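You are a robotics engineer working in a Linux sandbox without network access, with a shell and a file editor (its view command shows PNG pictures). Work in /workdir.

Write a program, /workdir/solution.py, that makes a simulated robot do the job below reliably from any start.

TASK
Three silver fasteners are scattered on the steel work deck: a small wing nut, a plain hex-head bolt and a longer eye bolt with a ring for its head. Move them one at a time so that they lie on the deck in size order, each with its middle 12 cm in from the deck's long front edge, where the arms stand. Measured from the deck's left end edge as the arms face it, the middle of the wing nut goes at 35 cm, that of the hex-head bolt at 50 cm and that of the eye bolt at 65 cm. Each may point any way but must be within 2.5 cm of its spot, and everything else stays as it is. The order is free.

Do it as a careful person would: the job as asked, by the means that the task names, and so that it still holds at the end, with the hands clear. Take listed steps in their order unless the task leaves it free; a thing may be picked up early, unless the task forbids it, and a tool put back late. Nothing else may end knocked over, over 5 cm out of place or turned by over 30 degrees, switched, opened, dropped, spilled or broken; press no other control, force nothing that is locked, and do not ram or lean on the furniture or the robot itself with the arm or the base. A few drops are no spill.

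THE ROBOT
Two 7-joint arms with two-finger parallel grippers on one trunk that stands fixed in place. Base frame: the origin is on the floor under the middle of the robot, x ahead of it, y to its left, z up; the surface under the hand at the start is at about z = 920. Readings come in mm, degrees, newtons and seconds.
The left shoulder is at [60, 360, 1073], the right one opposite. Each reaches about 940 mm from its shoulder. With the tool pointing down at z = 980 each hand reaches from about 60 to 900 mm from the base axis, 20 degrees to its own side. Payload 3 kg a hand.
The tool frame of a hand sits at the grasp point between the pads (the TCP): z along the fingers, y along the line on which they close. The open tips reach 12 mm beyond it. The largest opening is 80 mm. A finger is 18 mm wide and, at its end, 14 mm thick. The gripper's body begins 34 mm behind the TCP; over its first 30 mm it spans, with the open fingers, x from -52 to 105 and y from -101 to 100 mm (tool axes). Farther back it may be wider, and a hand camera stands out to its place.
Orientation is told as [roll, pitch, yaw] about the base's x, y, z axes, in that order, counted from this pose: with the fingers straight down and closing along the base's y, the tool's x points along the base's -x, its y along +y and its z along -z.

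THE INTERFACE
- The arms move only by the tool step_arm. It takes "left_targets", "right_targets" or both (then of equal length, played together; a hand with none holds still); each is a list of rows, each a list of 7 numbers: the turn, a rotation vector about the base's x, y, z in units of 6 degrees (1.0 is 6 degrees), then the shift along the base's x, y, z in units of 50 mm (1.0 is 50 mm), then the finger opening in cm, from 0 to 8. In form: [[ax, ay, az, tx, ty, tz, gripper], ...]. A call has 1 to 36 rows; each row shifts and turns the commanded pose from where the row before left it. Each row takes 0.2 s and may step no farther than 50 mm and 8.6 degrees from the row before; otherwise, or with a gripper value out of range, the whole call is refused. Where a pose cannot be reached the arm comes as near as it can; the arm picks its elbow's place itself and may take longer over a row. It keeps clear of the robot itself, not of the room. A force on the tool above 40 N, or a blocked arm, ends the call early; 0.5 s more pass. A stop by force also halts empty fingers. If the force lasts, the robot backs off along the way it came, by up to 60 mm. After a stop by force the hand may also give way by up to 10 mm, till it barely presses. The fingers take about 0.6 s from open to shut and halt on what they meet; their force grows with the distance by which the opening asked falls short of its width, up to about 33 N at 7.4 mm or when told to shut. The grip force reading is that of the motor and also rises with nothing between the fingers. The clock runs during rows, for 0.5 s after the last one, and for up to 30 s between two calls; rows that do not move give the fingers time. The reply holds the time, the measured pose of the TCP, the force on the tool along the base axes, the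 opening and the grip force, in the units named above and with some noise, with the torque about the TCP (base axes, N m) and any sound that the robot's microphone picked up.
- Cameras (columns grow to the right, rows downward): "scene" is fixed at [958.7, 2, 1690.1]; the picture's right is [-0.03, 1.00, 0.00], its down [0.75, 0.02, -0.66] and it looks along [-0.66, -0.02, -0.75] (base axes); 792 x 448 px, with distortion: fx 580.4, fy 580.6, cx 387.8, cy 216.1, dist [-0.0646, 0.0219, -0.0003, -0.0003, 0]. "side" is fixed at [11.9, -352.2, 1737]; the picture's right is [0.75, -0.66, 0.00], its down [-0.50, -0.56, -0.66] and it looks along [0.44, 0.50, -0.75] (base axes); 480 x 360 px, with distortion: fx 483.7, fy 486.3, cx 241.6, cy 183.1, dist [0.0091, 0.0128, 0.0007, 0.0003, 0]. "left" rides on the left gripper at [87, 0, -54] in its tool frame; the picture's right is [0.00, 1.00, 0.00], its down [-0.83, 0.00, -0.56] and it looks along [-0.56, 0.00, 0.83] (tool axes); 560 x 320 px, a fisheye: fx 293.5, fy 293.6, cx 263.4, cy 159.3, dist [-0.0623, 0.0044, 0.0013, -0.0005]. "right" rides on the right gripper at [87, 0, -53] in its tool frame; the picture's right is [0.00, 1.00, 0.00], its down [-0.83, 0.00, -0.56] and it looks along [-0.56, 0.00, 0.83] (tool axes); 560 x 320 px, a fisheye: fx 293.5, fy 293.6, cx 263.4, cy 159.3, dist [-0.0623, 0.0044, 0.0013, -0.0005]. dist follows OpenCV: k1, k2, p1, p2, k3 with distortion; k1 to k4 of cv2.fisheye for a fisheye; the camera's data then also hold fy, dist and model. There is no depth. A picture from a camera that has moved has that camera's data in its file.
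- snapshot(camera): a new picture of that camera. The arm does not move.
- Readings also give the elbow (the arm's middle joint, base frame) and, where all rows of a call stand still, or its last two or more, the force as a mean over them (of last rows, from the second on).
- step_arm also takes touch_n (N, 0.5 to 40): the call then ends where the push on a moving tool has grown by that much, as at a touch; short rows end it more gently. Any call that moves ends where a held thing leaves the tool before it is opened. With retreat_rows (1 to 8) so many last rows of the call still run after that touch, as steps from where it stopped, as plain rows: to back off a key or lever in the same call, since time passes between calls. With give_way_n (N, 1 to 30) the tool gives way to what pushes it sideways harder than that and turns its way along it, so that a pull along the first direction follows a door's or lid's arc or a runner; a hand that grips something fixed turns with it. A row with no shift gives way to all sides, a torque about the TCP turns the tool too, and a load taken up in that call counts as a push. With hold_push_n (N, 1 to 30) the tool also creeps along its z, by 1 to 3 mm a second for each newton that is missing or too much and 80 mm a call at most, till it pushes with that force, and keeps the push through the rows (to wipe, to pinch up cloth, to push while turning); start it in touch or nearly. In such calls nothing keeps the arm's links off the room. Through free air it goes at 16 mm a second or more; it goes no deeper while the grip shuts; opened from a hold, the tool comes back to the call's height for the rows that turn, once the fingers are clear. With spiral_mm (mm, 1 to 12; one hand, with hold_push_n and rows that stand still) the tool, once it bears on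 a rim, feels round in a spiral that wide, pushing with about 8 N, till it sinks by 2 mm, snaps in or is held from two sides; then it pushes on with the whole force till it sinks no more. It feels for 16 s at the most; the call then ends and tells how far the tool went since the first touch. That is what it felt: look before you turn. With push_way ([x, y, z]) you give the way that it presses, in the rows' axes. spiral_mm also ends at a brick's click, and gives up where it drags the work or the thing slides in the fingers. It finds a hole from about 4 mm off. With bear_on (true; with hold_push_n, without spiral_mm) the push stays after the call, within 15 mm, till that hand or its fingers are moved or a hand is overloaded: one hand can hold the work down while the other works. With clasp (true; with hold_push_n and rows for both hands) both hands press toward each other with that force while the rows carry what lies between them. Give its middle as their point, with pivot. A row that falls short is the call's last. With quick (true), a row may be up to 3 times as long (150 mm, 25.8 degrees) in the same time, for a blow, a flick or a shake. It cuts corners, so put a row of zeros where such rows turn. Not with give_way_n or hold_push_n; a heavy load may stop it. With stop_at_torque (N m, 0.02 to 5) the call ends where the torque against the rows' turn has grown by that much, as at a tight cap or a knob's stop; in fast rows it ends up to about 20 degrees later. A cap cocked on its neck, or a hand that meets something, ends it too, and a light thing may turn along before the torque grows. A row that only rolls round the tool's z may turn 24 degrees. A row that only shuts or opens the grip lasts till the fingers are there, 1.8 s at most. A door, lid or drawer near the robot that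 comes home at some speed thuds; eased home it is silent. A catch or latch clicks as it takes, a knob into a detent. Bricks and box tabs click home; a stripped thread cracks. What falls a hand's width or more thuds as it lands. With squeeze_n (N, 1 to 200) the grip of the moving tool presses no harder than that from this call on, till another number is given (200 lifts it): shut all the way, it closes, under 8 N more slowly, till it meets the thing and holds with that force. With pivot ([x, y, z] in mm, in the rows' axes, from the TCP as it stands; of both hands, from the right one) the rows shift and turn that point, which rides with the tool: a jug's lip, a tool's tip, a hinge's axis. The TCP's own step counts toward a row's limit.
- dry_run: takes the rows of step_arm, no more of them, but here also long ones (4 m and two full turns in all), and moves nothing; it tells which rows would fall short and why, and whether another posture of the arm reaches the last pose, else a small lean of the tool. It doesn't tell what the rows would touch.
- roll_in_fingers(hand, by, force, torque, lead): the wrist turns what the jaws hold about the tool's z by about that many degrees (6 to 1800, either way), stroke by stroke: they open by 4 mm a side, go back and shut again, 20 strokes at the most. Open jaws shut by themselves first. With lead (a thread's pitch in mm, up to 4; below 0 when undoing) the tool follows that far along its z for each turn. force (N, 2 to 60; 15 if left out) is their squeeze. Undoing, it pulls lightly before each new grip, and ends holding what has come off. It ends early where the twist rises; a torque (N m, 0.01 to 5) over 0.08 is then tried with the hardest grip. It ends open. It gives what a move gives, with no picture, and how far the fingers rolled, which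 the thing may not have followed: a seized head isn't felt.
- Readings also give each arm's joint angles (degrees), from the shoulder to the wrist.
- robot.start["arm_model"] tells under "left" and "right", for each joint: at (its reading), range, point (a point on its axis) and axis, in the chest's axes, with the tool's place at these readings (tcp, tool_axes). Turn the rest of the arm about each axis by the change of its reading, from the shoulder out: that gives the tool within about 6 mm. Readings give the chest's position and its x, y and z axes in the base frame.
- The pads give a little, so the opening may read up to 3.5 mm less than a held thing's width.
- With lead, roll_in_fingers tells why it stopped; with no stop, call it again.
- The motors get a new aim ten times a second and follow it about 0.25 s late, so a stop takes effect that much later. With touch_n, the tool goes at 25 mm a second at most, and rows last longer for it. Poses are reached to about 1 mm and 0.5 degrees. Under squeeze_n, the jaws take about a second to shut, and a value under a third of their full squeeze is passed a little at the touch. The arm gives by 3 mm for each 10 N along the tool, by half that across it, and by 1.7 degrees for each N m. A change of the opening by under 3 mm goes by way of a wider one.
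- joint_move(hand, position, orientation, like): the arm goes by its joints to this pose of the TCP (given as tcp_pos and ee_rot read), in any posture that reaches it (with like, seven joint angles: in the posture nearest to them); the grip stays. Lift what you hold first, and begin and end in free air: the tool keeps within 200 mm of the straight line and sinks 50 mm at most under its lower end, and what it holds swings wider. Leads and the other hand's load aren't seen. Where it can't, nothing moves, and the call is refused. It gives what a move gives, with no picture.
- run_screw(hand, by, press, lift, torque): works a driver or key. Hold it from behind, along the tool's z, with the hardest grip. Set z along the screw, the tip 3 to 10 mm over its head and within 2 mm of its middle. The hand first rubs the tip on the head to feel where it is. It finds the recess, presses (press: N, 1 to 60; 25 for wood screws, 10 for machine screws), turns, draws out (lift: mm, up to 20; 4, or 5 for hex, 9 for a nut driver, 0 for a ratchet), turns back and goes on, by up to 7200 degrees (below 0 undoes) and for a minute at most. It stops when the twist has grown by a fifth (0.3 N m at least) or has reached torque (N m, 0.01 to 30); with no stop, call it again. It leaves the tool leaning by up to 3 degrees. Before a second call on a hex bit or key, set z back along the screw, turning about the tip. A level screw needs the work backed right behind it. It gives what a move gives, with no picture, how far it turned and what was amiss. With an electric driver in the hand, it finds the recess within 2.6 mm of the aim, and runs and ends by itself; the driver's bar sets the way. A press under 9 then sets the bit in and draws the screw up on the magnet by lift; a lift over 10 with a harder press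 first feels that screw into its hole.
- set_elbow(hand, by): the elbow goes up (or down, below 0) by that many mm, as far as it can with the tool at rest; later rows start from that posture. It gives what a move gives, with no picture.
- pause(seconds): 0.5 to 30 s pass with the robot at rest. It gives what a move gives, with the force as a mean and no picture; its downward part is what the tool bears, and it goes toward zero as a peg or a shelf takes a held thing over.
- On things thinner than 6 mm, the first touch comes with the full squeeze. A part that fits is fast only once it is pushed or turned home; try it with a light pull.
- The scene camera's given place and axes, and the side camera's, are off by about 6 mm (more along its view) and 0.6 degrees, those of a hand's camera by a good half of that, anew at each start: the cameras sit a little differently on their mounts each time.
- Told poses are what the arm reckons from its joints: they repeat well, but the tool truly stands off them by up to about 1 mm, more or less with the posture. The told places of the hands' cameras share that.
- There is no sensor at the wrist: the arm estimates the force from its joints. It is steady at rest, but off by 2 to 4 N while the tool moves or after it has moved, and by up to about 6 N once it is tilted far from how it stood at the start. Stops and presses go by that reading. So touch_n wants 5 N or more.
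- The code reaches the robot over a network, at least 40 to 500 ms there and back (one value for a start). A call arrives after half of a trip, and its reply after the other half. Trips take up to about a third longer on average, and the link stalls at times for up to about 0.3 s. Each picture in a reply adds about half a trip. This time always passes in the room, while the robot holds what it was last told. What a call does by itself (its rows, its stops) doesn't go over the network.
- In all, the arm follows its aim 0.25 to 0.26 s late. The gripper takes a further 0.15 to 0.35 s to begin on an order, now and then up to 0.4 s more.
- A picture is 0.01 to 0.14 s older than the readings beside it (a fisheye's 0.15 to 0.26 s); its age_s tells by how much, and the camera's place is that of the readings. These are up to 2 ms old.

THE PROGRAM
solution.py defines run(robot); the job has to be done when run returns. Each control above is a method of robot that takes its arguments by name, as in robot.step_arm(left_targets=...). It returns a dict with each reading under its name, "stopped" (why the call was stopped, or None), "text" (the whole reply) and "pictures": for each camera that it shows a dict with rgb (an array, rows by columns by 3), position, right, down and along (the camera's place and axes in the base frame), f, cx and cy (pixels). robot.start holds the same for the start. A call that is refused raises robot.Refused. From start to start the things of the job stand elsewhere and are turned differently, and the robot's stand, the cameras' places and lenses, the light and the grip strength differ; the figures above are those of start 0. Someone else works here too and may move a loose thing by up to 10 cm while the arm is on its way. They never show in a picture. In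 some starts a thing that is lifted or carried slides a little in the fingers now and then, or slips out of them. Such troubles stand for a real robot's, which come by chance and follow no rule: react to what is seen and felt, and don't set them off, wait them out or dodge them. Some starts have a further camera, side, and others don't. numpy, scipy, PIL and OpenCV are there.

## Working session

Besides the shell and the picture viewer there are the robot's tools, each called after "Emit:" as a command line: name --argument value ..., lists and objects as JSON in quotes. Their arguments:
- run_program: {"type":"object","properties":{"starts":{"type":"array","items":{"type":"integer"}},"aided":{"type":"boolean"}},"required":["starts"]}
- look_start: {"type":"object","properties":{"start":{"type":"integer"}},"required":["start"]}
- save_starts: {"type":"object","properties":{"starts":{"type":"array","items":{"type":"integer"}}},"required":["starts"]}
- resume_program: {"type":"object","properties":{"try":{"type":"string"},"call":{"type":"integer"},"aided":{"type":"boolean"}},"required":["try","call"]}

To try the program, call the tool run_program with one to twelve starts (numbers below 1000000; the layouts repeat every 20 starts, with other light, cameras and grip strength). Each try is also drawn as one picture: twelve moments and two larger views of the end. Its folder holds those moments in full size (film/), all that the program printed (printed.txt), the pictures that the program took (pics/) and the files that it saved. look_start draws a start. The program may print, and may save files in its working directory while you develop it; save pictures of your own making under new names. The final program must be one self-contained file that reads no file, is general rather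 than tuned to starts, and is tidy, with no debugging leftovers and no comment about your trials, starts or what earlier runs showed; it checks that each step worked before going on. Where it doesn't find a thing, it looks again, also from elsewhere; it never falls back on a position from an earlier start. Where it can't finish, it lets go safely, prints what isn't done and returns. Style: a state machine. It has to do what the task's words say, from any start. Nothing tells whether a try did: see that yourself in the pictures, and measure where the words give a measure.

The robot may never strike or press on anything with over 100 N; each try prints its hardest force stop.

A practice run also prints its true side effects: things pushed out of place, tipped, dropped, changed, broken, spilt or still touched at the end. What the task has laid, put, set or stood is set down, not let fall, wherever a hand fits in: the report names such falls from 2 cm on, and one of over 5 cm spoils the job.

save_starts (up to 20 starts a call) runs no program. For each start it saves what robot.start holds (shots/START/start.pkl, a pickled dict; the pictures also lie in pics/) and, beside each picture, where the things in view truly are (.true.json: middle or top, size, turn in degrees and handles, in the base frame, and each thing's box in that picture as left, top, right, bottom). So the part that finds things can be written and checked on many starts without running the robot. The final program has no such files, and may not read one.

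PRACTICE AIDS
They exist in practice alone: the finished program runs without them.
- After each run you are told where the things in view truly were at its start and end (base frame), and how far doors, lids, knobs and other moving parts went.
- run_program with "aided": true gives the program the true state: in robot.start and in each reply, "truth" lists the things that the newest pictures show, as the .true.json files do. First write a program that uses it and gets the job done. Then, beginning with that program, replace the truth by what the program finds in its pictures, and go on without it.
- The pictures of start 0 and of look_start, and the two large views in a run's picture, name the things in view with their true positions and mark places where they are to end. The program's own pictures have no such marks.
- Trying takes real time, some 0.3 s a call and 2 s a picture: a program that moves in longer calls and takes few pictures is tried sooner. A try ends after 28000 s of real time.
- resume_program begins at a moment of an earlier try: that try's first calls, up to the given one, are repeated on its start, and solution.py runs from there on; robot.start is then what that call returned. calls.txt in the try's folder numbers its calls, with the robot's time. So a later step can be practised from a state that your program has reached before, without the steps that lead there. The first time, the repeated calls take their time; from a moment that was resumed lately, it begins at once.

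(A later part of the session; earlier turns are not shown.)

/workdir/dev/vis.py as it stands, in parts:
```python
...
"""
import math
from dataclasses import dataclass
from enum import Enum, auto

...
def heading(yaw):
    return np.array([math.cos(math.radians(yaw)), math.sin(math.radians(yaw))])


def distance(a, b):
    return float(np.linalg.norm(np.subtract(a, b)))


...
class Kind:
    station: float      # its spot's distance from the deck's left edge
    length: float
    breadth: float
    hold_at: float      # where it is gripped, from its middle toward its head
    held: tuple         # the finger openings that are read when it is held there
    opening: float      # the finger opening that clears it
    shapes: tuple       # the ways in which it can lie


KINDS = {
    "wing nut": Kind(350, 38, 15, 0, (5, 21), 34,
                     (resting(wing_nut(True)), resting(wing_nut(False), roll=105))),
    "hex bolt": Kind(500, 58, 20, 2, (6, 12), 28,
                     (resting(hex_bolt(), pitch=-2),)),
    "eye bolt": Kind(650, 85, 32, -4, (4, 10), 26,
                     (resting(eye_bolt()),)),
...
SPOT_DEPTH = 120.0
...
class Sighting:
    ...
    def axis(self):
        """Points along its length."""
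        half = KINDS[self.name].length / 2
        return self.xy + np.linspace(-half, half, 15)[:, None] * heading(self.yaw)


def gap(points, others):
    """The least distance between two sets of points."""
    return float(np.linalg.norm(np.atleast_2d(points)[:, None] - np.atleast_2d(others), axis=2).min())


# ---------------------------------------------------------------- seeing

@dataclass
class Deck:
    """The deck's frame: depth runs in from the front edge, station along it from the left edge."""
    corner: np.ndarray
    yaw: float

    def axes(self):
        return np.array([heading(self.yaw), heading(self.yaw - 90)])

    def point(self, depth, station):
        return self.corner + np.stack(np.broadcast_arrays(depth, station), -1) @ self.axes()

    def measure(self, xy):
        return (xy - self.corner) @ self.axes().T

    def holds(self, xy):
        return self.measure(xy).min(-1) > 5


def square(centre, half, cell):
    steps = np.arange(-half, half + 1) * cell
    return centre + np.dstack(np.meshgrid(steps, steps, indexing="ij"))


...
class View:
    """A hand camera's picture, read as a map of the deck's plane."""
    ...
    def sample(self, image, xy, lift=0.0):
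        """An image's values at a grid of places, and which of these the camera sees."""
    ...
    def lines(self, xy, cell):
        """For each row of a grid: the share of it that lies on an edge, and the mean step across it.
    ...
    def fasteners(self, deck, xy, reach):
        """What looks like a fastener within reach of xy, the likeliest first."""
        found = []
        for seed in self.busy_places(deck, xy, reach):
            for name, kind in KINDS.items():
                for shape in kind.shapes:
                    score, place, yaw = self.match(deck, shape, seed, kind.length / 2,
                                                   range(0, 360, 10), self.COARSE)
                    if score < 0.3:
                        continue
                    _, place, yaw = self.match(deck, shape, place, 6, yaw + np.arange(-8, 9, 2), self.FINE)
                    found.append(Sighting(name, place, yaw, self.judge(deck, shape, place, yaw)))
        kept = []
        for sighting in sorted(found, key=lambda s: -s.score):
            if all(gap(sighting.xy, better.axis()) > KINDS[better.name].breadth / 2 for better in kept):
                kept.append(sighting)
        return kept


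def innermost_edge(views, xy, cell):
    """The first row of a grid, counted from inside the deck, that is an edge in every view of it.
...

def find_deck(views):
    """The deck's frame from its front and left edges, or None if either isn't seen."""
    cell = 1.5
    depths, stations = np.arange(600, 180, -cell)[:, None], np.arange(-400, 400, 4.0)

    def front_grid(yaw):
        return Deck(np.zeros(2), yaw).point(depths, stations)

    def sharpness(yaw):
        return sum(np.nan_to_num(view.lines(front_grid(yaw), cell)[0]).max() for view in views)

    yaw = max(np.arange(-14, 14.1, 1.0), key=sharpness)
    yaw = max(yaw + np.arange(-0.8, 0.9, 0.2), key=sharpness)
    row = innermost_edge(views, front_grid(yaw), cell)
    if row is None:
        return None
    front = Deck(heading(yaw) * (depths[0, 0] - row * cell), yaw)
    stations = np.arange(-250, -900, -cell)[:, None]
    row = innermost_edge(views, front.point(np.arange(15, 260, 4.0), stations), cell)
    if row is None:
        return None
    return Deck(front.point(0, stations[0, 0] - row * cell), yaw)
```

```bash
cd /workdir && cat dev/collect1.py && cat dev/evdeck.py && cat dev/evfp.py && cat solution.py
```

```text
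import numpy as np, pickle, time
from scipy.spatial.transform import Rotation as Rot
R0=np.diag([-1.,1,-1])
def rot(p,y): return Rot.from_euler('xyz',[0,p,y],degrees=True).as_matrix()@R0
class A:
    def __init__(s,robot):
        s.r=robot; s.st=robot.start; s.truth={}; s.upd(robot.start); s.n=0; s.g={'left':8,'right':8}; s.log=[]
    def upd(s,rep):
        if 'left_tcp_pos' in rep: s.st=rep
        t=rep.get('truth') or []
        for o in t:
            old=s.truth.get(o['name'])
            s.truth[o['name']]=o
    def pose(s,h): return np.array(s.st[h+'_tcp_pos']),Rot.from_euler('xyz',s.st[h+'_ee_rot'],degrees=True).as_matrix()@R0
    def rows(s,h,p,R,n=None,step=40):
        p0,Ra=s.pose(h); d=np.array(p)-p0; rv=np.degrees(Rot.from_matrix(R@Ra.T).as_rotvec())
        k=max(1,int(np.ceil(np.linalg.norm(d)/step)),int(np.ceil(np.linalg.norm(rv)/8)))
        if n is None: return k
        return [list(rv/n/6)+list(d/n/50)+[s.g[h]]]*n+[[0]*6+[s.g[h]]]
    def show(s,tag,h,rep):
        print(tag,h,'t',rep['t'],rep[h+'_tcp_pos'],'F',rep[h+'_ft_force'][2],'w',rep[h+'_gripper_width'],rep[h+'_grip_force'],(rep['stopped'] or '')[:90],[l for l in rep['text'].split('\n') if 'sound' in l or 'heard' in l or 'short' in l])
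    def move(s,goals,step=40,tag=None,**kw):
        n=max(s.rows(h,*g,step=step) for h,g in goals.items())
        rep=s.r.step_arm(**{h+'_targets':s.rows(h,*g,n=n) for h,g in goals.items()},**kw)
        s.upd(rep)
        for h,g in goals.items():
            if tag or rep['stopped'] or np.linalg.norm(s.pose(h)[0]-g[0])>3: s.show(tag or 'MISS %s'%np.round(g[0]),h,rep)
        return rep
    def dz(s,h,dz,step,tag=None,**kw):
        n=max(1,int(np.ceil(abs(dz)/step)))
        rep=s.r.step_arm(**{h+'_targets':[[0,0,0,0,0,dz/n/50,s.g[h]]]*n},**kw); s.upd(rep)
        if tag or rep['stopped']: s.show(tag,h,rep)
        return rep
    def snap(s,c,tag):
        rep=s.r.snapshot(camera=c); s.upd(rep)
        s.log.append(dict(tag=tag,cam=c,pic=rep['pictures'][c],truth=dict(s.truth),st={k:v for k,v in s.st.items() if k not in('pictures','truth')}))
        return rep
def run(robot):
    a=A(robot)
    try: job(a)
    finally: pickle.dump(a.log,open('log.pkl','wb'))
def job(a):
    rng=np.random.default_rng(int(abs(a.st['left_tcp_pos'][0])*10))
    for l,r,p in (((470,520),(470,-230),30),((380,400),(380,-130),15),((450,230),(440,-330),5)):
        a.move({'left':([*l,1190],rot(p,0)),'right':([*r,1190],rot(p,0))})
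        a.snap('left','survey'); a.snap('right','survey')
    d=a.truth['steel deck']['top']; fx,ly=d[0]-360,d[1]+750
    goals={'wing nut':350,'bolt':500,'eye bolt':650}
    park={'left':([400,450,1150],rot(0,0)),'right':([400,-450,1150],rot(0,0))}
    todo=list(goals)
    G={k:np.array([fx+120,ly-v]) for k,v in goals.items()}
    for it in range(7):
        if not todo: break
        name=max(todo,key=lambda k:min(np.linalg.norm(np.array(a.truth[o]['centre'][:2])-G[k]) for o in goals if o!=k))
        c=np.array(a.truth[name]['centre']); g=G[name]
        h='left' if c[1]+g[1]>60 else 'right'; o='right' if h=='left' else 'left'; sg=1 if h=='right' else -1
        print('==',name,h,a.truth[name])
        a.move({o:park[o]})
        a.g[h]=8
        a.move({h:([c[0]+rng.normal()*15,c[1]+rng.normal()*15,1040],rot(0,sg*rng.uniform(-20,70)))}); a.snap(h,'near '+name)
        def aim():
            t=a.truth[name]; c=np.array(t['centre']); y=sg*((sg*t['yaw']+30)%180-30)
            return c,rot(0,y),t
        c,R,t=aim()
        a.move({h:([c[0],c[1],1030],R)}); a.snap(h,'hover '+name)
        c,R,t=aim()
        if name=='eye bolt': c[:2]+=4*np.array([np.cos(np.radians(t['yaw'])),np.sin(np.radians(t['yaw']))])
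        a.g[h]=3.0
        a.move({h:([c[0],c[1],985],R)}); a.snap(h,'low '+name)
        c2,_,t=aim()
        if np.linalg.norm(c2[:2]-c[:2])>8: print('MOVED',t); a.dz(h,60,30); continue
        a.dz(h,937-a.pose(h)[0][2],5,touch_n=6)
        a.dz(h,-9,1,touch_n=5,tag='touch')
        z0=a.pose(h)[0][2]
        a.dz(h,0.6,1)
        a.g[h]=0
        a.dz(h,0,1,tag='shut')
        rep=a.dz(h,40,10,tag='lift')
        if a.st[h+'_gripper_width']>3:
            rep=a.move({h:([*g,z0+40],R)},step=25,tag='carry')
        if a.st[h+'_gripper_width']>3:
            a.snap(h,'held '+name); print(a.truth[name])
            rep=a.dz(h,-35,5,touch_n=6,tag='lower')
            rep=a.dz(h,-6,1,touch_n=5,tag='set')
        else: print(rep['text'][-300:])
        a.g[h]=3.0
        a.dz(h,0,1)
        a.dz(h,1030-a.pose(h)[0][2],25); a.snap(h,'after '+name)
        print('after',a.truth[name])
        if np.linalg.norm(np.array(a.truth[name]['centre'][:2])-g)<15: todo.remove(name)
import sys,pickle,glob,time; sys.path.insert(0,'dev')
from vis import *
for f in sorted(glob.glob('runs/00[34]_start*/log.pkl')):
    L=pickle.load(open(f,'rb'))
    d=L[5]['truth']['steel deck']['top']; fx,ly=d[0]-350,d[1]+750
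    t=time.time(); out=[]
    for sel in (L[:4],L[:6],L[4:6]+L[:2]):
        D=find_deck([View(e['pic'],920.) for e in sel])
        out.append('None' if D is None else '%5.1f %5.1f %4.1f'%(*(D.point(120,500)-[fx+120,ly-500]),D.yaw))
    print(f[7:16],fx,ly,' | '.join(out))
import sys,pickle,glob,time; sys.path.insert(0,'dev')
import vis
from vis import *
from multiprocessing import Pool
cv2.setNumThreads(1)
N={'hex bolt':'bolt'}
def one(f):
    L=pickle.load(open(f,'rb')); T=[];F=[]
    d=L[5]['truth']['steel deck']['top']; D=Deck(np.array([d[0]-350,d[1]+750]),0.)
    for i,e in enumerate(L):
        tag=e['tag'].split(' ')[0]
        if tag in('edge','edge2','held') or ('003_' in f and (tag=='survey' or tag=='near')): continue
        V=View(e['pic'],920.)
        if tag=='survey': c,r=np.array([D.corner[0]+150,V.eye[1]]),200
        else: c,r=np.array(e['st'][e['cam']+'_tcp_pos'][:2]),70
        S=V.fasteners(D,c,r)
        for name in KINDS:
            t=e['truth'][N.get(name,name)]; p=np.array(t['centre'][:2])
            if distance(p,c)<(r-20 if tag=='survey' else 25) and (tag!='survey' or abs(p[1]-c[1])<135):
                m=[s for s in S if s.name==name and distance(s.xy,p)<20]
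                nm=name+(' side' if name=='wing nut' and t['tilt']>20 else '')
                T.append((nm,'survey' if tag=='survey' else 'close',m[0].score if m else 0,distance(m[0].xy,p) if m else -1,abs((m[0].yaw-t['yaw']+90)%180-90) if m else -1,f[5:16],i))
        for s in S:
            if distance(s.xy,e['truth'][N.get(s.name,s.name)]['centre'][:2])>20: F.append((s.name,'survey' if tag=='survey' else 'close',round(s.score,2),tuple(np.round(D.measure(s.xy)).astype(int).tolist()),f[5:16],i))
    return T,F
R=Pool(2).map(one,sorted(glob.glob('runs/00[34]_start*/log.pkl')),1)
T=sum((r[0] for r in R),[]);F=sum((r[1] for r in R),[])
for k in sorted({t[:2] for t in T}):
    v=sorted([t for t in T if t[:2]==k],key=lambda t:t[2])
    print(k,len(v),'med %.2f'%v[len(v)//2][2],'maxerr %.0f yaw %.0f'%(max(t[3] for t in v),max(t[4] for t in v)),[('%.2f'%t[2],t[5],t[6]) for t in v[:3]])
for k in sorted({t[:2] for t in F}):
    v=sorted([t for t in F if t[:2]==k],key=lambda t:-t[2]); print('FALSE',k,[t[2:] for t in v[:3]])
import numpy as np, pickle, time
from scipy.spatial.transform import Rotation as Rot
R0=np.diag([-1.,1,-1])
def rot(p,y): return Rot.from_euler('xyz',[0,p,y],degrees=True).as_matrix()@R0
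class A:
    def __init__(s,robot):
        s.r=robot; s.st=robot.start; s.truth={}; s.upd(robot.start); s.n=0; s.g={'left':8,'right':8}; s.log=[]
    def upd(s,rep):
        if 'left_tcp_pos' in rep: s.st=rep
        t=rep.get('truth') or []
        for o in t:
            old=s.truth.get(o['name'])
            s.truth[o['name']]=o
    def pose(s,h): return np.array(s.st[h+'_tcp_pos']),Rot.from_euler('xyz',s.st[h+'_ee_rot'],degrees=True).as_matrix()@R0
    def rows(s,h,p,R,n=None,step=40):
        p0,Ra=s.pose(h); d=np.array(p)-p0; rv=np.degrees(Rot.from_matrix(R@Ra.T).as_rotvec())
        k=max(1,int(np.ceil(np.linalg.norm(d)/step)),int(np.ceil(np.linalg.norm(rv)/8)))
        if n is None: return k
        return [list(rv/n/6)+list(d/n/50)+[s.g[h]]]*n+[[0]*6+[s.g[h]]]
    def show(s,tag,h,rep):
        0 and print(tag,h,'t',rep['t'],rep[h+'_tcp_pos'],'F',rep[h+'_ft_force'][2],'w',rep[h+'_gripper_width'],rep[h+'_grip_force'],(rep['stopped'] or '')[:90],[l for l in rep['text'].split('\n') if 'sound' in l or 'heard' in l or 'short' in l])
    def move(s,goals,step=40,tag=None,**kw):
        n=max(s.rows(h,*g,step=step) for h,g in goals.items())
        rep=s.r.step_arm(**{h+'_targets':s.rows(h,*g,n=n) for h,g in goals.items()},**kw)
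        s.upd(rep)
        for h,g in goals.items():
            if tag or rep['stopped'] or np.linalg.norm(s.pose(h)[0]-g[0])>3: s.show(tag or 'MISS %s'%np.round(g[0]),h,rep)
        return rep
    def dz(s,h,dz,step,tag=None,**kw):
        n=max(1,int(np.ceil(abs(dz)/step)))
        rep=s.r.step_arm(**{h+'_targets':[[0,0,0,0,0,dz/n/50,s.g[h]]]*n},**kw); s.upd(rep)
        if tag or rep['stopped']: s.show(tag,h,rep)
        return rep
    def snap(s,c,tag):
        rep=s.r.snapshot(camera=c); s.upd(rep)
        s.log.append(dict(tag=tag,cam=c,pic=rep['pictures'][c],truth=dict(s.truth),st={k:v for k,v in s.st.items() if k not in('pictures','truth')}))
        return rep
def run(robot):
    a=A(robot)
    try: job(a)
    finally: pickle.dump(a.log,open('log.pkl','wb'))

def job(a):
    rng=np.random.default_rng(int(abs(a.st['left_tcp_pos'][0])*10))
    for l,r,p in (((490,400),(490,-150),42),((400,330),(400,-220),15)):
        a.move({'left':([*l,1190],rot(p,0)),'right':([*r,1190],rot(p,0))})
        a.snap('left','edge'); a.snap('right','edge')
    d=a.truth['steel deck']['top']; fx,ly=d[0]-350,d[1]+750
    a.move({'left':([fx+70,ly-40,1080],rot(20,0)),'right':([fx+70,ly-750,1080],rot(20,0))})
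    a.snap('left','edge2'); a.snap('right','edge2')
    for l,r in ((200,700),(450,950)):
        a.move({'left':([fx+80,ly-l,1170],rot(5,0)),'right':([fx+80,ly-r,1170],rot(5,0))})
        a.snap('left','survey'); a.snap('right','survey')
    park={'left':([380,520,1150],rot(0,0)),'right':([380,-520,1150],rot(0,0))}
    a.move(park)
    for dep,stn in ((300,750),(300,930),(20,800)):
        a.move({'right':([fx+dep,ly-stn,1030],rot(0,rng.uniform(20,110)))}); a.snap('right','clutter')
    for name in ('bolt','wing nut'):
        c=np.array(a.truth[name]['centre']); h='right'; R=rot(0,90)
        if np.hypot(c[0]-60,c[1]+360)>760: continue
        a.g[h]=3.4
        a.move({h:([c[0],c[1],1030],R)}); a.snap(h,'hover '+name)
        c=np.array(a.truth[name]['centre']); R=rot(0,(a.truth[name]['yaw']+30)%180-30)
        a.move({h:([c[0],c[1],985],R)}); a.snap(h,'low '+name)
        a.dz(h,934-a.pose(h)[0][2],5,touch_n=6)
        a.g[h]=0; a.dz(h,0,1); a.dz(h,60,20)
        T=Rot.from_rotvec(np.radians([20 if name=='bolt' else 0,0 if name=='bolt' else 55,0])).as_matrix()@rot(0,90)
        a.move({h:([fx+150,c[1],985 if name=='bolt' else 1005],T)})
        a.g[h]=4; a.dz(h,0,1); a.dz(h,60,20)
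        a.move({h:([fx+80,c[1],1170],rot(5,0))}); a.snap(h,'survey')
        c=np.array(a.truth[name]['centre']); print(name,a.truth[name]['tilt'],a.truth[name]['foot_top_z'])
        if c[2]<900: continue
        a.move({h:([c[0],c[1],1030],rot(0,30))}); a.snap(h,'near '+name)
        R=rot(0,(a.truth[name]['yaw']+30)%180-30)
        a.move({h:([c[0],c[1],1030],R)}); a.snap(h,'hover '+name)
        a.move({h:([c[0],c[1],985],R)}); a.snap(h,'low '+name)
        a.dz(h,60,30)
    a.move({'right':park['right']})
    for dep,stn in ((320,440),(310,290),(20,300)):
        a.move({'left':([fx+dep,ly-stn,1030],rot(0,-rng.uniform(20,110)))}); a.snap('left','clutter')
```

```bash
cd /workdir && python dev/evdeck.py; cat > dev/dbgdeck.py <<'E'
import sys,pickle,glob; sys.path.insert(0,'dev')
from vis import *
f=sys.argv[1]
L=pickle.load(open(f,'rb'))
d=L[5]['truth']['steel deck']['top']; fx,ly=d[0]-350,d[1]+750
ims=[cv2.cvtColor(e['pic']['rgb'],cv2.COLOR_RGB2BGR) for e in L[:6]]
cv2.imwrite('dev/a.png',np.vstack([np.hstack(ims[i:i+2]) for i in (0,2,4)]))
print(fx,ly,[np.round(e['pic']['position']) for e in L[:6]])
E
python dev/dbgdeck.py runs/004_start11/log.pkl
```

```text
3_start0/ 370.0 550.0  -0.8  -3.2 -0.2 |  -0.1  -4.7 -0.2 |   2.2  -3.2 -0.2
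3_start1/ 320.0 550.0  -1.8  -0.8 -0.2 |  -1.8  -1.5 -0.2 |  -2.3  -2.9  0.4
3_start2/ 370.0 600.0  -3.3  -8.4 -0.4 |  -1.1  -9.9 -0.4 |   0.4 -10.7 -0.4
3_start3/ 370.0 600.0  -0.2  -8.0 -0.0 |   3.1  -9.7 -0.2 |   3.8  -9.7 -0.2
3_start4/ 420.0 500.0 None |   1.5  -1.4 -0.2 |   2.2  -1.4 -0.2
3_start5/ 320.0 550.0   1.2  -3.8 -0.2 | None | None
3_start6/ 370.0 500.0  -1.8  -5.7 -0.2 |  -0.3  -7.2 -0.2 |   2.0  -6.5 -0.2
3_start7/ 370.0 600.0   0.9  -1.0  0.2 |   0.9  -0.3  0.2 |   1.7  -0.3  0.2
3_start8/ 420.0 550.0 None |   2.4  -0.4 -0.2 | None
3_start9/ 420.0 500.0  -0.7  -2.1  0.2 |  -0.7  -3.6  0.2 |   0.8  -4.0 -0.0
4_start10 370.0 600.0   2.8   3.2 -0.0 |   3.5   2.5 -0.0 |   3.5   1.8 -0.0
4_start11 420.0 550.0 None |   0.0  -5.2 -0.0 | None
4_start13 370.0 600.0  -1.0  -7.2 -0.0 |   0.5  -6.5 -0.0 |   1.2  -5.8 -0.0
4_start14 370.0 550.0  -1.8   0.0 -0.0 |  -1.8   0.0 -0.0 |  -1.0   0.0 -0.0
4_start15 320.0 550.0   1.6  -4.5  0.2 |   2.7  -4.5 -0.2 |   1.9  -3.8 -0.2
4_start17 370.0 600.0  -2.9  -5.2 -0.2 |  -1.4  -5.2 -0.2 |  -1.4  -3.7 -0.2
4_start19 370.0 500.0   1.2   2.4  0.4 |   2.7   2.4  0.4 |   3.5   2.4  0.4
420.0 550.0 [array([ 462.,  399., 1287.]), array([ 461., -150., 1287.]), array([ 330.,  329., 1263.]), array([ 330., -220., 1264.]), array([ 426.,  510., 1159.]), array([ 426., -200., 1159.])]
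```

View /workdir/dev/a.png

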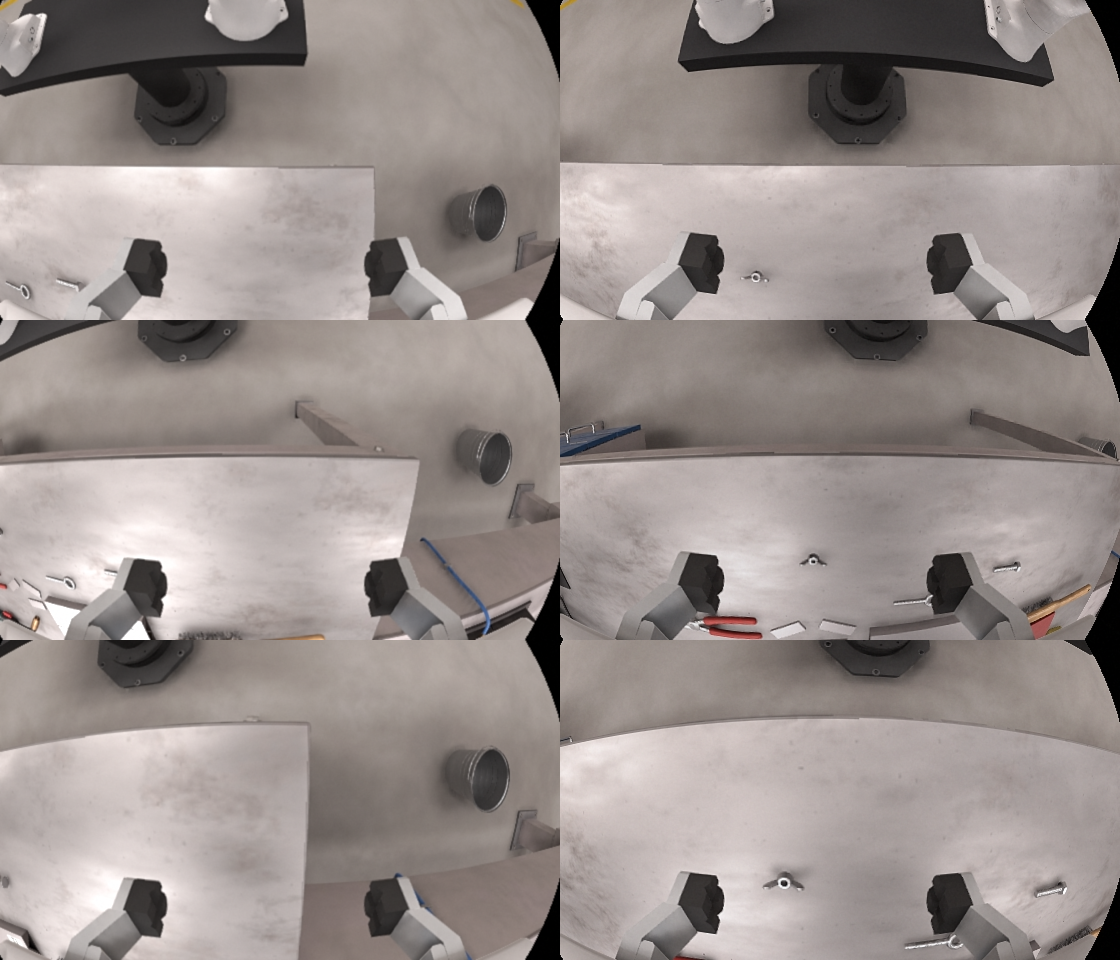

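```bash
cd /workdir && cat > dev/dbgdeck2.py <<'E'
import sys,pickle,glob; sys.path.insert(0,'dev')
from vis import *
rows=[]
for f in sys.argv[1:]:
    L=pickle.load(open(f,'rb'))
    d=L[5]['truth']['steel deck']['top']; fx,ly=d[0]-350,d[1]+750
    r=[]
    for i in (0,2,4):
        V=View(L[i]['pic'],920.)
        g=square(np.array([fx+30,ly-30]),100,0.75)[::-1,::-1]
        im=np.dstack([V.sample(L[i]['pic']['rgb'][...,c].copy(),g)[0] for c in (2,1,0)])
        im=cv2.resize(im,None,fx=2,fy=2,interpolation=cv2.INTER_CUBIC)
        y=int((100+40)*2)+1; x=int((100-40)*2)+1
        for k in (0,380): cv2.line(im,(k,y),(k+20,y),(0,0,255),1); cv2.line(im,(x,k),(x,k+20),(0,0,255),1)
        for k in (0,380): cv2.line(im,(k,y+27),(k+20,y+27),(255,0,0),1)
        r.append(im)
    rows.append(np.hstack(r))
cv2.imwrite('dev/a.png',np.vstack(rows))
print(L[5]['truth']['steel deck'])
E
python dev/dbgdeck2.py runs/004_start11/log.pkl runs/004_start13/log.pkl runs/004_start15/log.pkl
```

```text
{'name': 'steel deck', 'top': [670.0, -200.0, 920.0], 'size': [1400.0, 640.0], 'yaw': -90.0}
```

View /workdir/dev/a.png

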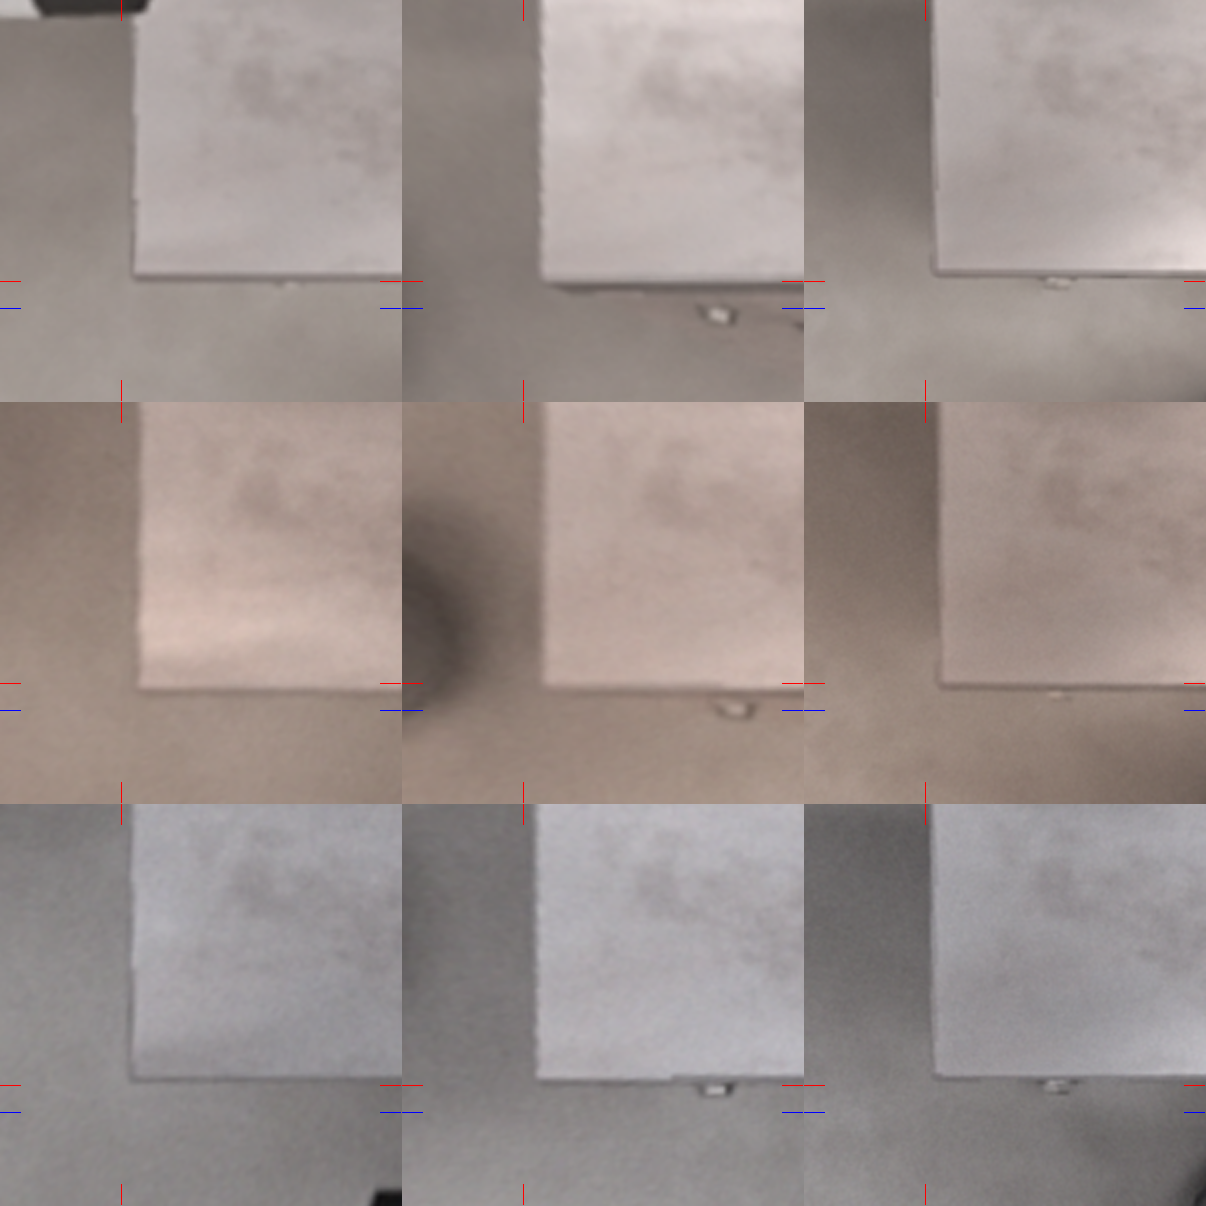

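```bash
cd /workdir && cat > dev/dbgdeck3.py <<'E'
import sys,pickle,glob; sys.path.insert(0,'dev')
from vis import *
np.set_printoptions(precision=2,suppress=True,linewidth=200)
cell=1.5
for f in sorted(glob.glob('runs/00[34]_start*/log.pkl')):
    L=pickle.load(open(f,'rb'))
    d=L[5]['truth']['steel deck']['top']; fx,ly=d[0]-350,d[1]+750
    Vs=[View(e['pic'],920.) for e in L[:6]]
    D=Deck(np.array([fx,ly]),0.)
    dep=np.arange(250,-200,-cell)[:,None]
    g=D.point(dep,np.arange(-400,400,4.)+ly)
    st=np.arange(250,-300,-cell)[:,None]
    g2=D.point(np.arange(15,260,4.),st)
    out=[]
    for gg,co in ((g,dep),(g2,st)):
        s=np.array([np.nan_to_num(V.lines(gg,cell)[0],nan=-1) for V in Vs])
        near=np.abs(co[:,0])<12
        out.append(' '.join('%5.2f@%2d'%(x[near].max(),co[near,0][x[near].argmax()]) for x in s)+' other %.2f'%np.sort(maximum_filter(s,(1,9))[:,co[:,0]>20],axis=0)[-2].max())
    print(f[7:16],int(fx),int(ly),' | '.join(out))
E
python dev/dbgdeck3.py
```

```text
3_start0/ 370 550  0.99@ 0  0.97@ 5  1.00@ 0  0.98@-2  1.00@ 1  0.99@ 5 other 0.29 |  1.00@ 2 -1.00@11  1.00@ 4 -1.00@11  0.99@ 4 -1.00@11 other 0.29
3_start1/ 320 550  0.97@-5  0.91@ 2  1.00@-2  0.92@ 1  0.32@ 7  0.98@ 1 other 0.32 |  0.97@ 5 -1.00@11  1.00@ 2 -1.00@11  1.00@ 4 -1.00@11 other 0.22
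3_start2/ 370 600  0.99@-5  0.93@ 2  0.99@-5  0.97@-5  0.96@-2  0.98@-3 other 0.29 |  0.99@ 7 -1.00@11  1.00@10 -1.00@11  0.93@11 -1.00@11 other 0.95
3_start3/ 370 600  0.99@ 2  0.98@ 4  1.00@ 1  1.00@-2  0.99@ 4  0.99@ 4 other 0.24 |  0.99@ 7 -1.00@11  0.99@10 -1.00@11  0.96@ 8 -1.00@11 other 0.95
3_start4/ 420 500  0.96@ 1  0.96@ 4  0.99@ 0  0.99@ 1  0.96@ 0  0.99@ 2 other 0.18 |  0.99@ 1 -1.00@11  0.99@ 2 -1.00@11  0.98@ 1 -1.00@11 other 0.34
3_start5/ 320 550  0.99@ 2  0.98@ 0  0.99@ 2  0.97@ 0  0.94@ 8  0.99@ 1 other 0.31 |  0.99@ 2 -1.00@11  1.00@ 4 -1.00@11  0.98@ 5 -1.00@11 other 0.30
3_start6/ 370 500  0.99@ 0  0.97@ 5  1.00@-2  0.99@-2  0.99@ 1  0.98@-2 other 0.34 |  0.99@ 4 -1.00@11  0.99@ 7 -1.00@11  0.99@ 8 -1.00@11 other 0.35
3_start7/ 370 600  0.99@ 2  0.97@ 4  1.00@-2  1.00@ 0  1.00@ 2  0.99@ 1 other 0.29 |  0.98@ 1 -1.00@11  0.99@ 1 -1.00@11  0.98@ 0 -1.00@11 other 0.25
3_start8/ 420 550  0.97@ 4  0.96@ 7  0.99@ 1  0.97@ 0  0.99@ 2  0.98@ 2 other 0.24 |  0.97@ 1 -1.00@11  0.99@ 1 -1.00@11  0.96@ 0 -1.00@11 other 0.20
3_start9/ 420 500  1.00@ 0  1.00@ 1  1.00@-2  1.00@-2  1.00@ 0  1.00@-2 other 0.24 |  1.00@ 1 -1.00@11 -1.00@11 -1.00@11  1.00@ 7 -1.00@11 other 0.27
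4_start10 370 600  0.95@ 4  0.97@ 8  0.99@-2  1.00@ 0  1.00@ 4  1.00@ 4 other 0.33 |  1.00@-2 -1.00@11  1.00@-3 -1.00@11  0.99@ 0 -1.00@11 other 0.21
4_start11 420 550  1.00@ 1  0.99@ 0  1.00@ 0  1.00@-3  1.00@ 4  1.00@ 0 other 0.15 | -1.00@11 -1.00@11  1.00@ 7 -1.00@11  1.00@ 4 -1.00@11 other 0.26
4_start13 370 600  0.96@-5  0.99@ 4  0.99@-3  1.00@ 2  0.99@-2  1.00@ 4 other 0.38 |  0.99@ 7 -1.00@11  0.98@ 8 -1.00@11  0.99@ 5 -1.00@11 other 0.24
4_start14 370 550  0.97@ 1  0.98@ 1  0.99@ 0  1.00@-8  1.00@ 0  1.00@-2 other 0.23 |  0.99@ 1 -1.00@11  0.99@ 0 -1.00@11  0.99@ 1 -1.00@11 other 0.28
4_start15 320 550  0.89@ 5  0.88@ 1  0.98@ 2  0.99@ 2  0.99@ 4  0.99@ 2 other 0.25 |  0.99@ 4 -1.00@11  0.99@ 5 -1.00@11  0.99@ 2 -1.00@11 other 0.23
4_start17 370 600  1.00@ 0  0.96@-3  1.00@ 1  1.00@-3  1.00@ 1  0.99@-2 other 0.15 |  1.00@ 4 -1.00@11  1.00@ 5 -1.00@11  1.00@ 2 -1.00@11 other 0.28
4_start19 370 500  0.96@ 1  0.99@ 5  1.00@-3  1.00@ 1  1.00@ 1  1.00@ 5 other 0.26 |  0.99@-2 -1.00@11  1.00@-2 -1.00@11  0.99@-2 -1.00@11 other 0.32
```

```bash
cd /workdir && python - <<'E'
s=open('dev/vis.py').read()
i=s.index('def find_deck(views):')
s=s[:i]+'''def find_front_edge(views):
    """A frame on the deck's front edge, with its origin ahead of the robot, or None."""
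    cell = 1.5
    depths, stations = np.arange(650, 150, -cell)[:, None], np.arange(-400, 400, 4.0)

    def grid(yaw):
        return Deck(np.zeros(2), yaw).point(depths, stations)

    def sharpness(yaw):
        return sum(np.nan_to_num(view.lines(grid(yaw), cell)[0]).max() for view in views)

    yaw = max(np.arange(-14, 14.1, 1.0), key=sharpness)
    yaw = max(yaw + np.arange(-0.8, 0.9, 0.2), key=sharpness)
    row = innermost_edge(views, grid(yaw), cell)
    return None if row is None else Deck(heading(yaw) * (depths[0, 0] - row * cell - Deck.BEVEL), yaw)


def find_left_edge(views, front):
    """The frame on the front edge moved along it to the deck's left corner, or None."""
    cell = 1.5
    stations = np.arange(-150, -1000, -cell)[:, None]
    row = innermost_edge(views, front.point(np.arange(20, 260, 4.0), stations), cell)
    return None if row is None else Deck(front.point(0, stations[0, 0] - row * cell - Deck.BEVEL), front.yaw)
'''
s=s.replace('''    corner: np.ndarray
    yaw: float

''','''    corner: np.ndarray
    yaw: float

    BEVEL = 3.0     # the flat top, whose outline is seen, ends this far inside the edge

''')
s=s.replace("return self.measure(xy).min(-1) > 5","return self.measure(xy).min(-1) > self.BEVEL + 5")
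s=s.replace('''        kept = []
        for sighting in sorted(found, key=lambda s: -s.score):
            if all(gap(sighting.xy, better.axis()) > KINDS[better.name].breadth / 2 for better in kept):
                kept.append(sighting)
        return kept
''','''        return distinct(found)
''')
s=s.replace('''        return self.xy + np.linspace(-half, half, 15)[:, None] * heading(self.yaw)


def gap(points, others):
    """The least distance between two sets of points."""
    return float(np.linalg.norm(np.atleast_2d(points)[:, None] - np.atleast_2d(others), axis=2).min())
''','''        return self.xy + np.linspace(-half, half, 15)[:, None] * heading(self.yaw)

    def gap(self, xy):
        """The distance of places from its outline, roughly."""
        to_axis = np.linalg.norm(np.asarray(xy)[..., None, :] - self.axis(), axis=-1).min(-1)
        return to_axis - KINDS[self.name].breadth / 2


def distinct(sightings):
    """The sightings, likeliest first, without those that lie on a likelier one."""
    kept = []
    for sighting in sorted(sightings, key=lambda s: -s.score):
        if all(better.gap(sighting.xy) > 0 for better in kept):
            kept.append(sighting)
    return kept
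''')
s=s.replace("    hold_at: float      # where it is gripped, from its middle toward its head","    holds: tuple        # where it may be gripped, from its middle toward its head; the best first")
s=s.replace("Kind(350, 38, 15, 0, (5, 21)","Kind(350, 38, 15, (0,), (5, 21)").replace("Kind(500, 58, 20, 2, (6, 12)","Kind(500, 58, 20, (2, 2, -10), (6, 12)").replace("Kind(650, 85, 32, -4, (4, 10)","Kind(650, 85, 32, (-4, -4, -18), (4, 10)")
s=s.replace("import math\nfrom dataclasses","import math\nfrom collections import Counter\nfrom dataclasses")
open('dev/vis.py','w').write(s)
E
cat > dev/ctl.py <<'E'


# ---------------------------------------------------------------- moving

class Stuck(Exception):
    """A hand did not get where it was sent."""


class Hand:
    """One arm with its gripper and its camera."""

    TIP = 12.4              # the fingertips reach this far beyond the TCP
    EASY_REACH = 760.0      # from the shoulder, seen from above
    MOST_ROWS = 36

    def __init__(self, robot, readings, side):
        self.robot, self.readings, self.side = robot, readings, side
        outward = 1 if side == "left" else -1
        self.shoulder = np.array([60.0, 360.0 * outward])
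        self.rest = np.array([380.0, 520.0 * outward, 1150.0])
        self.easy_yaw = -60.0 * outward
        self.opening = 80.0

    @property
    def position(self):
        return np.array(self.readings[f"{self.side}_tcp_pos"], float)

    @property
    def angles(self):
        return np.array(self.readings[f"{self.side}_ee_rot"], float)

    @property
    def width(self):
        return self.readings[f"{self.side}_gripper_width"]

    @property
    def loaded(self):
        return self.opening == 0 and self.width > 3

    def stretch(self, *places):
        return max(distance(xy, self.shoulder) for xy in places)

    def yaw_along(self, axis):
        """The yaw that sets the pads along an axis, well inside the wrist's range."""
        middle = self.easy_yaw + np.clip(self.angles[2] - self.easy_yaw, -12, 12)
        return middle + (axis - middle + 90) % 180 - 90

    def play(self, steps, **options):
        """Play steps (three turns, three shifts); tells whether the robot stopped them."""
        rows = [[*(step[:3] / 6).tolist(), *(step[3:] / 50).tolist(), self.opening / 10] for step in steps]
        for first in range(0, len(rows), self.MOST_ROWS):
            reply = self.robot.step_arm(**{f"{self.side}_targets": rows[first:first + self.MOST_ROWS]}, **options)
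            self.readings.update(reply)
            if reply["stopped"]:
                return True
        return False

    def move(self, position, pitch=0.0, yaw=0.0, stride=40.0):
        """Go straight to a pose and settle there; ends early if the load is lost."""
        angles, loaded = np.array([0.0, pitch, yaw]), self.loaded
        for _ in range(3):
            shift = position - self.position
            count = math.ceil(max(np.linalg.norm(shift) / stride, np.abs(angles - self.angles).sum() / 8, 1))
            way = Rotation.from_euler("xyz", np.linspace(self.angles, angles, count + 1), degrees=True)
            turns = (way[1:] * way[:-1].inv()).as_rotvec(degrees=True)
            stopped = self.play([*(np.append(turn, shift / count) for turn in turns), np.zeros(6)])
            arrived = distance(self.position, position) < 2.5 and distance(self.angles, angles) < 2.5
            if arrived or (loaded and not self.loaded):
                return
            if stopped:
                break
        raise Stuck(f"the {self.side} hand did not get to {np.round(position)}")

    def rise(self, by, stride=10.0):
        count = math.ceil(by / stride)
        self.play([np.array([0, 0, 0, 0, 0, by / count])] * count)

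    def touch_down(self, surface, doubt=5.0):
        """Sink ever more slowly toward a surface; gives the fingertips' height over it at the touch.

        Gives None if nothing is met. After a touch the tool eases off, so that the fingers move freely.
        """
        heights = [self.position[2] - self.TIP - surface]
        while heights[-1] > -doubt:
            over = heights[-1] - doubt
            heights.append(heights[-1] - (5 if over > 22 else 2 if over > 1 else 1))
        if not self.play([np.array([0, 0, 0, 0, 0, dz]) for dz in np.diff(heights)], touch_n=6):
            return None
        met = self.position[2] - self.TIP - surface
        self.rise(0.8)
        return met

    def shut(self):
        self.opening = 0.0
        self.play([np.zeros(6)])

    def open(self, opening):
        self.opening = opening
        for _ in range(3):
            self.play([np.zeros(6)])
            if self.width > opening - 4:
                return
            self.rise(1.0)
        raise Stuck(f"the {self.side} hand did not open")

    def picture(self):
        return self.robot.snapshot(camera=self.side)["pictures"][self.side]


# ---------------------------------------------------------------- the job

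class State(Enum):
    FIND_FRONT = auto()
    FIND_CORNER = auto()
    SURVEY = auto()
    FEEL_DECK = auto()
    CHOOSE = auto()
    AIM = auto()
    GRASP = auto()
    CARRY = auto()
    SET_DOWN = auto()
    RELEASE = auto()
    VERIFY = auto()
    RECOVER = auto()
    FINISH = auto()
    DONE = auto()


class Job:
    """The state machine: each state is the method of its name, which returns the next state."""

    HIGH, HOVER, LOW = 250.0, 110.0, 65.0   # heights of the TCP over the deck for looking
    LIFT = 35.0                             # how high a fastener is carried
    LIKELY, SURE = 0.38, 0.55               # scores of sightings
    MOST_TRIES = 20                         # for each fastener
    MOST_SEARCHES = 3                       # in vain, for each fastener
    MOST_FAULTS = 4

    def __init__(self, robot):
        self.robot = robot
        readings = dict(robot.start)
        self.left, self.right = self.hands = [Hand(robot, readings, side) for side in ("left", "right")]
        self.hand = self.left
        self.height, self.felt = 920.0, False
        self.front = self.deck = None
        self.parts = {}             # the newest sighting of each fastener whose place is known
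        self.doubted = []           # weak sightings that a closer look or the fingers did not bear out
        self.lost_at = None
        self.name = self.target = None
        self.hold, self.diversions = 0.0, 0
        self.tries, self.misses, self.layings, self.searches = Counter(), Counter(), Counter(), Counter()
        self.faults = 0
        self.verified = False

    def run(self):
        state = State.FIND_FRONT
        while state is not State.DONE:
            try:
                state = getattr(self, state.name.lower())()
            except (Stuck, self.robot.Refused) as fault:
                print(f"Fault: {fault}")
                self.faults += 1
                if state is State.FINISH:
                    break
                state = State.RECOVER if self.faults < self.MOST_FAULTS else State.FINISH
        self.report()

    # ------------------------------------------------------------ states

    def find_front(self):
        """Look at the front edge with both hands, from over the deck and from before it."""
        for x in (450, 370, 570):
            views = [self.view_from(hand, (x + ahead, y), self.HIGH + 20, pitch)
                     for hand, y in ((self.right, -200), (self.left, 250))
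                     for ahead, pitch in ((40, 42), (-50, 15))]
            self.front = find_front_edge(views)
            if self.front:
                return State.FIND_CORNER
        print("The deck's front edge was not found.")
        return State.FINISH

    def find_corner(self):
        """Follow the front edge to the left till two views agree on the deck's end."""
        views = []
        for along in (400, 520, 660, 300, 180):
            views.append(self.view_from(self.left, self.front.point(80, -along), self.HIGH - 20, 10))
            self.deck = find_left_edge(views[-2:], self.front)
            if self.deck:
                return State.SURVEY
        print("The deck's left edge was not found.")
        return State.FINISH

    def survey(self):
        """Look for the missing fasteners: in a high sweep, then if need be in a low one."""
        missing = self.missing()
        for sweep in self.sweeps():
            for xy, height in sweep:
                view = self.view_from(self.nearest_hand(xy), xy, height, 5)
                seen = self.credible(view.fasteners(self.deck, xy + 70 * heading(self.deck.yaw), 200))
                seen = [s for s in distinct([*self.parts.values(), *seen]) if s.name in missing]
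                self.parts.update({name: None for name in ()})
                for name in missing:
                    self.parts.pop(name, None)
                self.parts.update((s.name, s) for s in reversed(seen))
                if all(name in self.parts and self.parts[name].score > self.SURE for name in missing):
                    break
            if not self.missing():
                return State.CHOOSE
        self.searches.update(self.missing())
        self.doubted.clear()
        return State.CHOOSE

    def feel_deck(self):
        """Measure the deck's height with the fingertips at a bare place."""
        xy = self.free_place(self.deck.point(SPOT_DEPTH, 425), 50)
        self.use(self.nearest_hand(xy))
        self.hand.opening = 30.0
        self.hand.move(np.append(xy, self.height + self.HOVER))
        self.hand.move(np.append(xy, self.height + self.LOW))
        met = self.hand.touch_down(self.height, doubt=20)
        self.withdraw()
        if met is None:
            raise Stuck("the deck was not felt")
        self.height, self.felt = self.height + met, True
        return State.CHOOSE

    def choose(self):
        """Settle which fastener goes where next, and by which hand."""
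        waiting = sorted((name for name in self.parts
                          if not self.is_home(name) and self.tries[name] < self.MOST_TRIES), key=self.misses.__getitem__)
        if self.missing():
            return State.SURVEY
        if not waiting:
            return State.FINISH if self.verified else State.VERIFY
        if not self.felt:
            return State.FEEL_DECK
        ready = [name for name in waiting if self.is_free(self.spot(name), self.room(name), name)]
        self.name = (ready or waiting)[0]
        xy, self.target = self.parts[self.name].xy, self.spot(self.name)
        if not ready or self.nearest_hand(xy, self.target).stretch(xy, self.target) > Hand.EASY_REACH:
            self.target = self.free_place(self.target, self.room(self.name), self.name)
        self.use(self.nearest_hand(xy, self.target))
        self.tries[self.name] += 1
        return State.AIM

    def aim(self):
        """Come down over the fastener, looking again till it lies still under the fingers."""
        kind, misses = KINDS[self.name], self.misses[self.name]
        self.hold = kind.holds[misses % len(kind.holds)]
        self.hand.opening = kind.opening - 7 * (misses % 4 == 3)
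        for height in (self.HOVER, self.LOW, self.LOW, self.LOW):
            before = self.parts[self.name]
            if not self.look_at(self.name, height, self.hold) or self.is_home(self.name):
                break
            now = self.parts[self.name]
            if height == self.LOW and distance(now.xy, before.xy) < 6 and heading(now.yaw) @ heading(before.yaw) ** 1 is not None:
                return State.GRASP
        self.withdraw()
        return State.CHOOSE
E
echo
```

```text
(no output)
```

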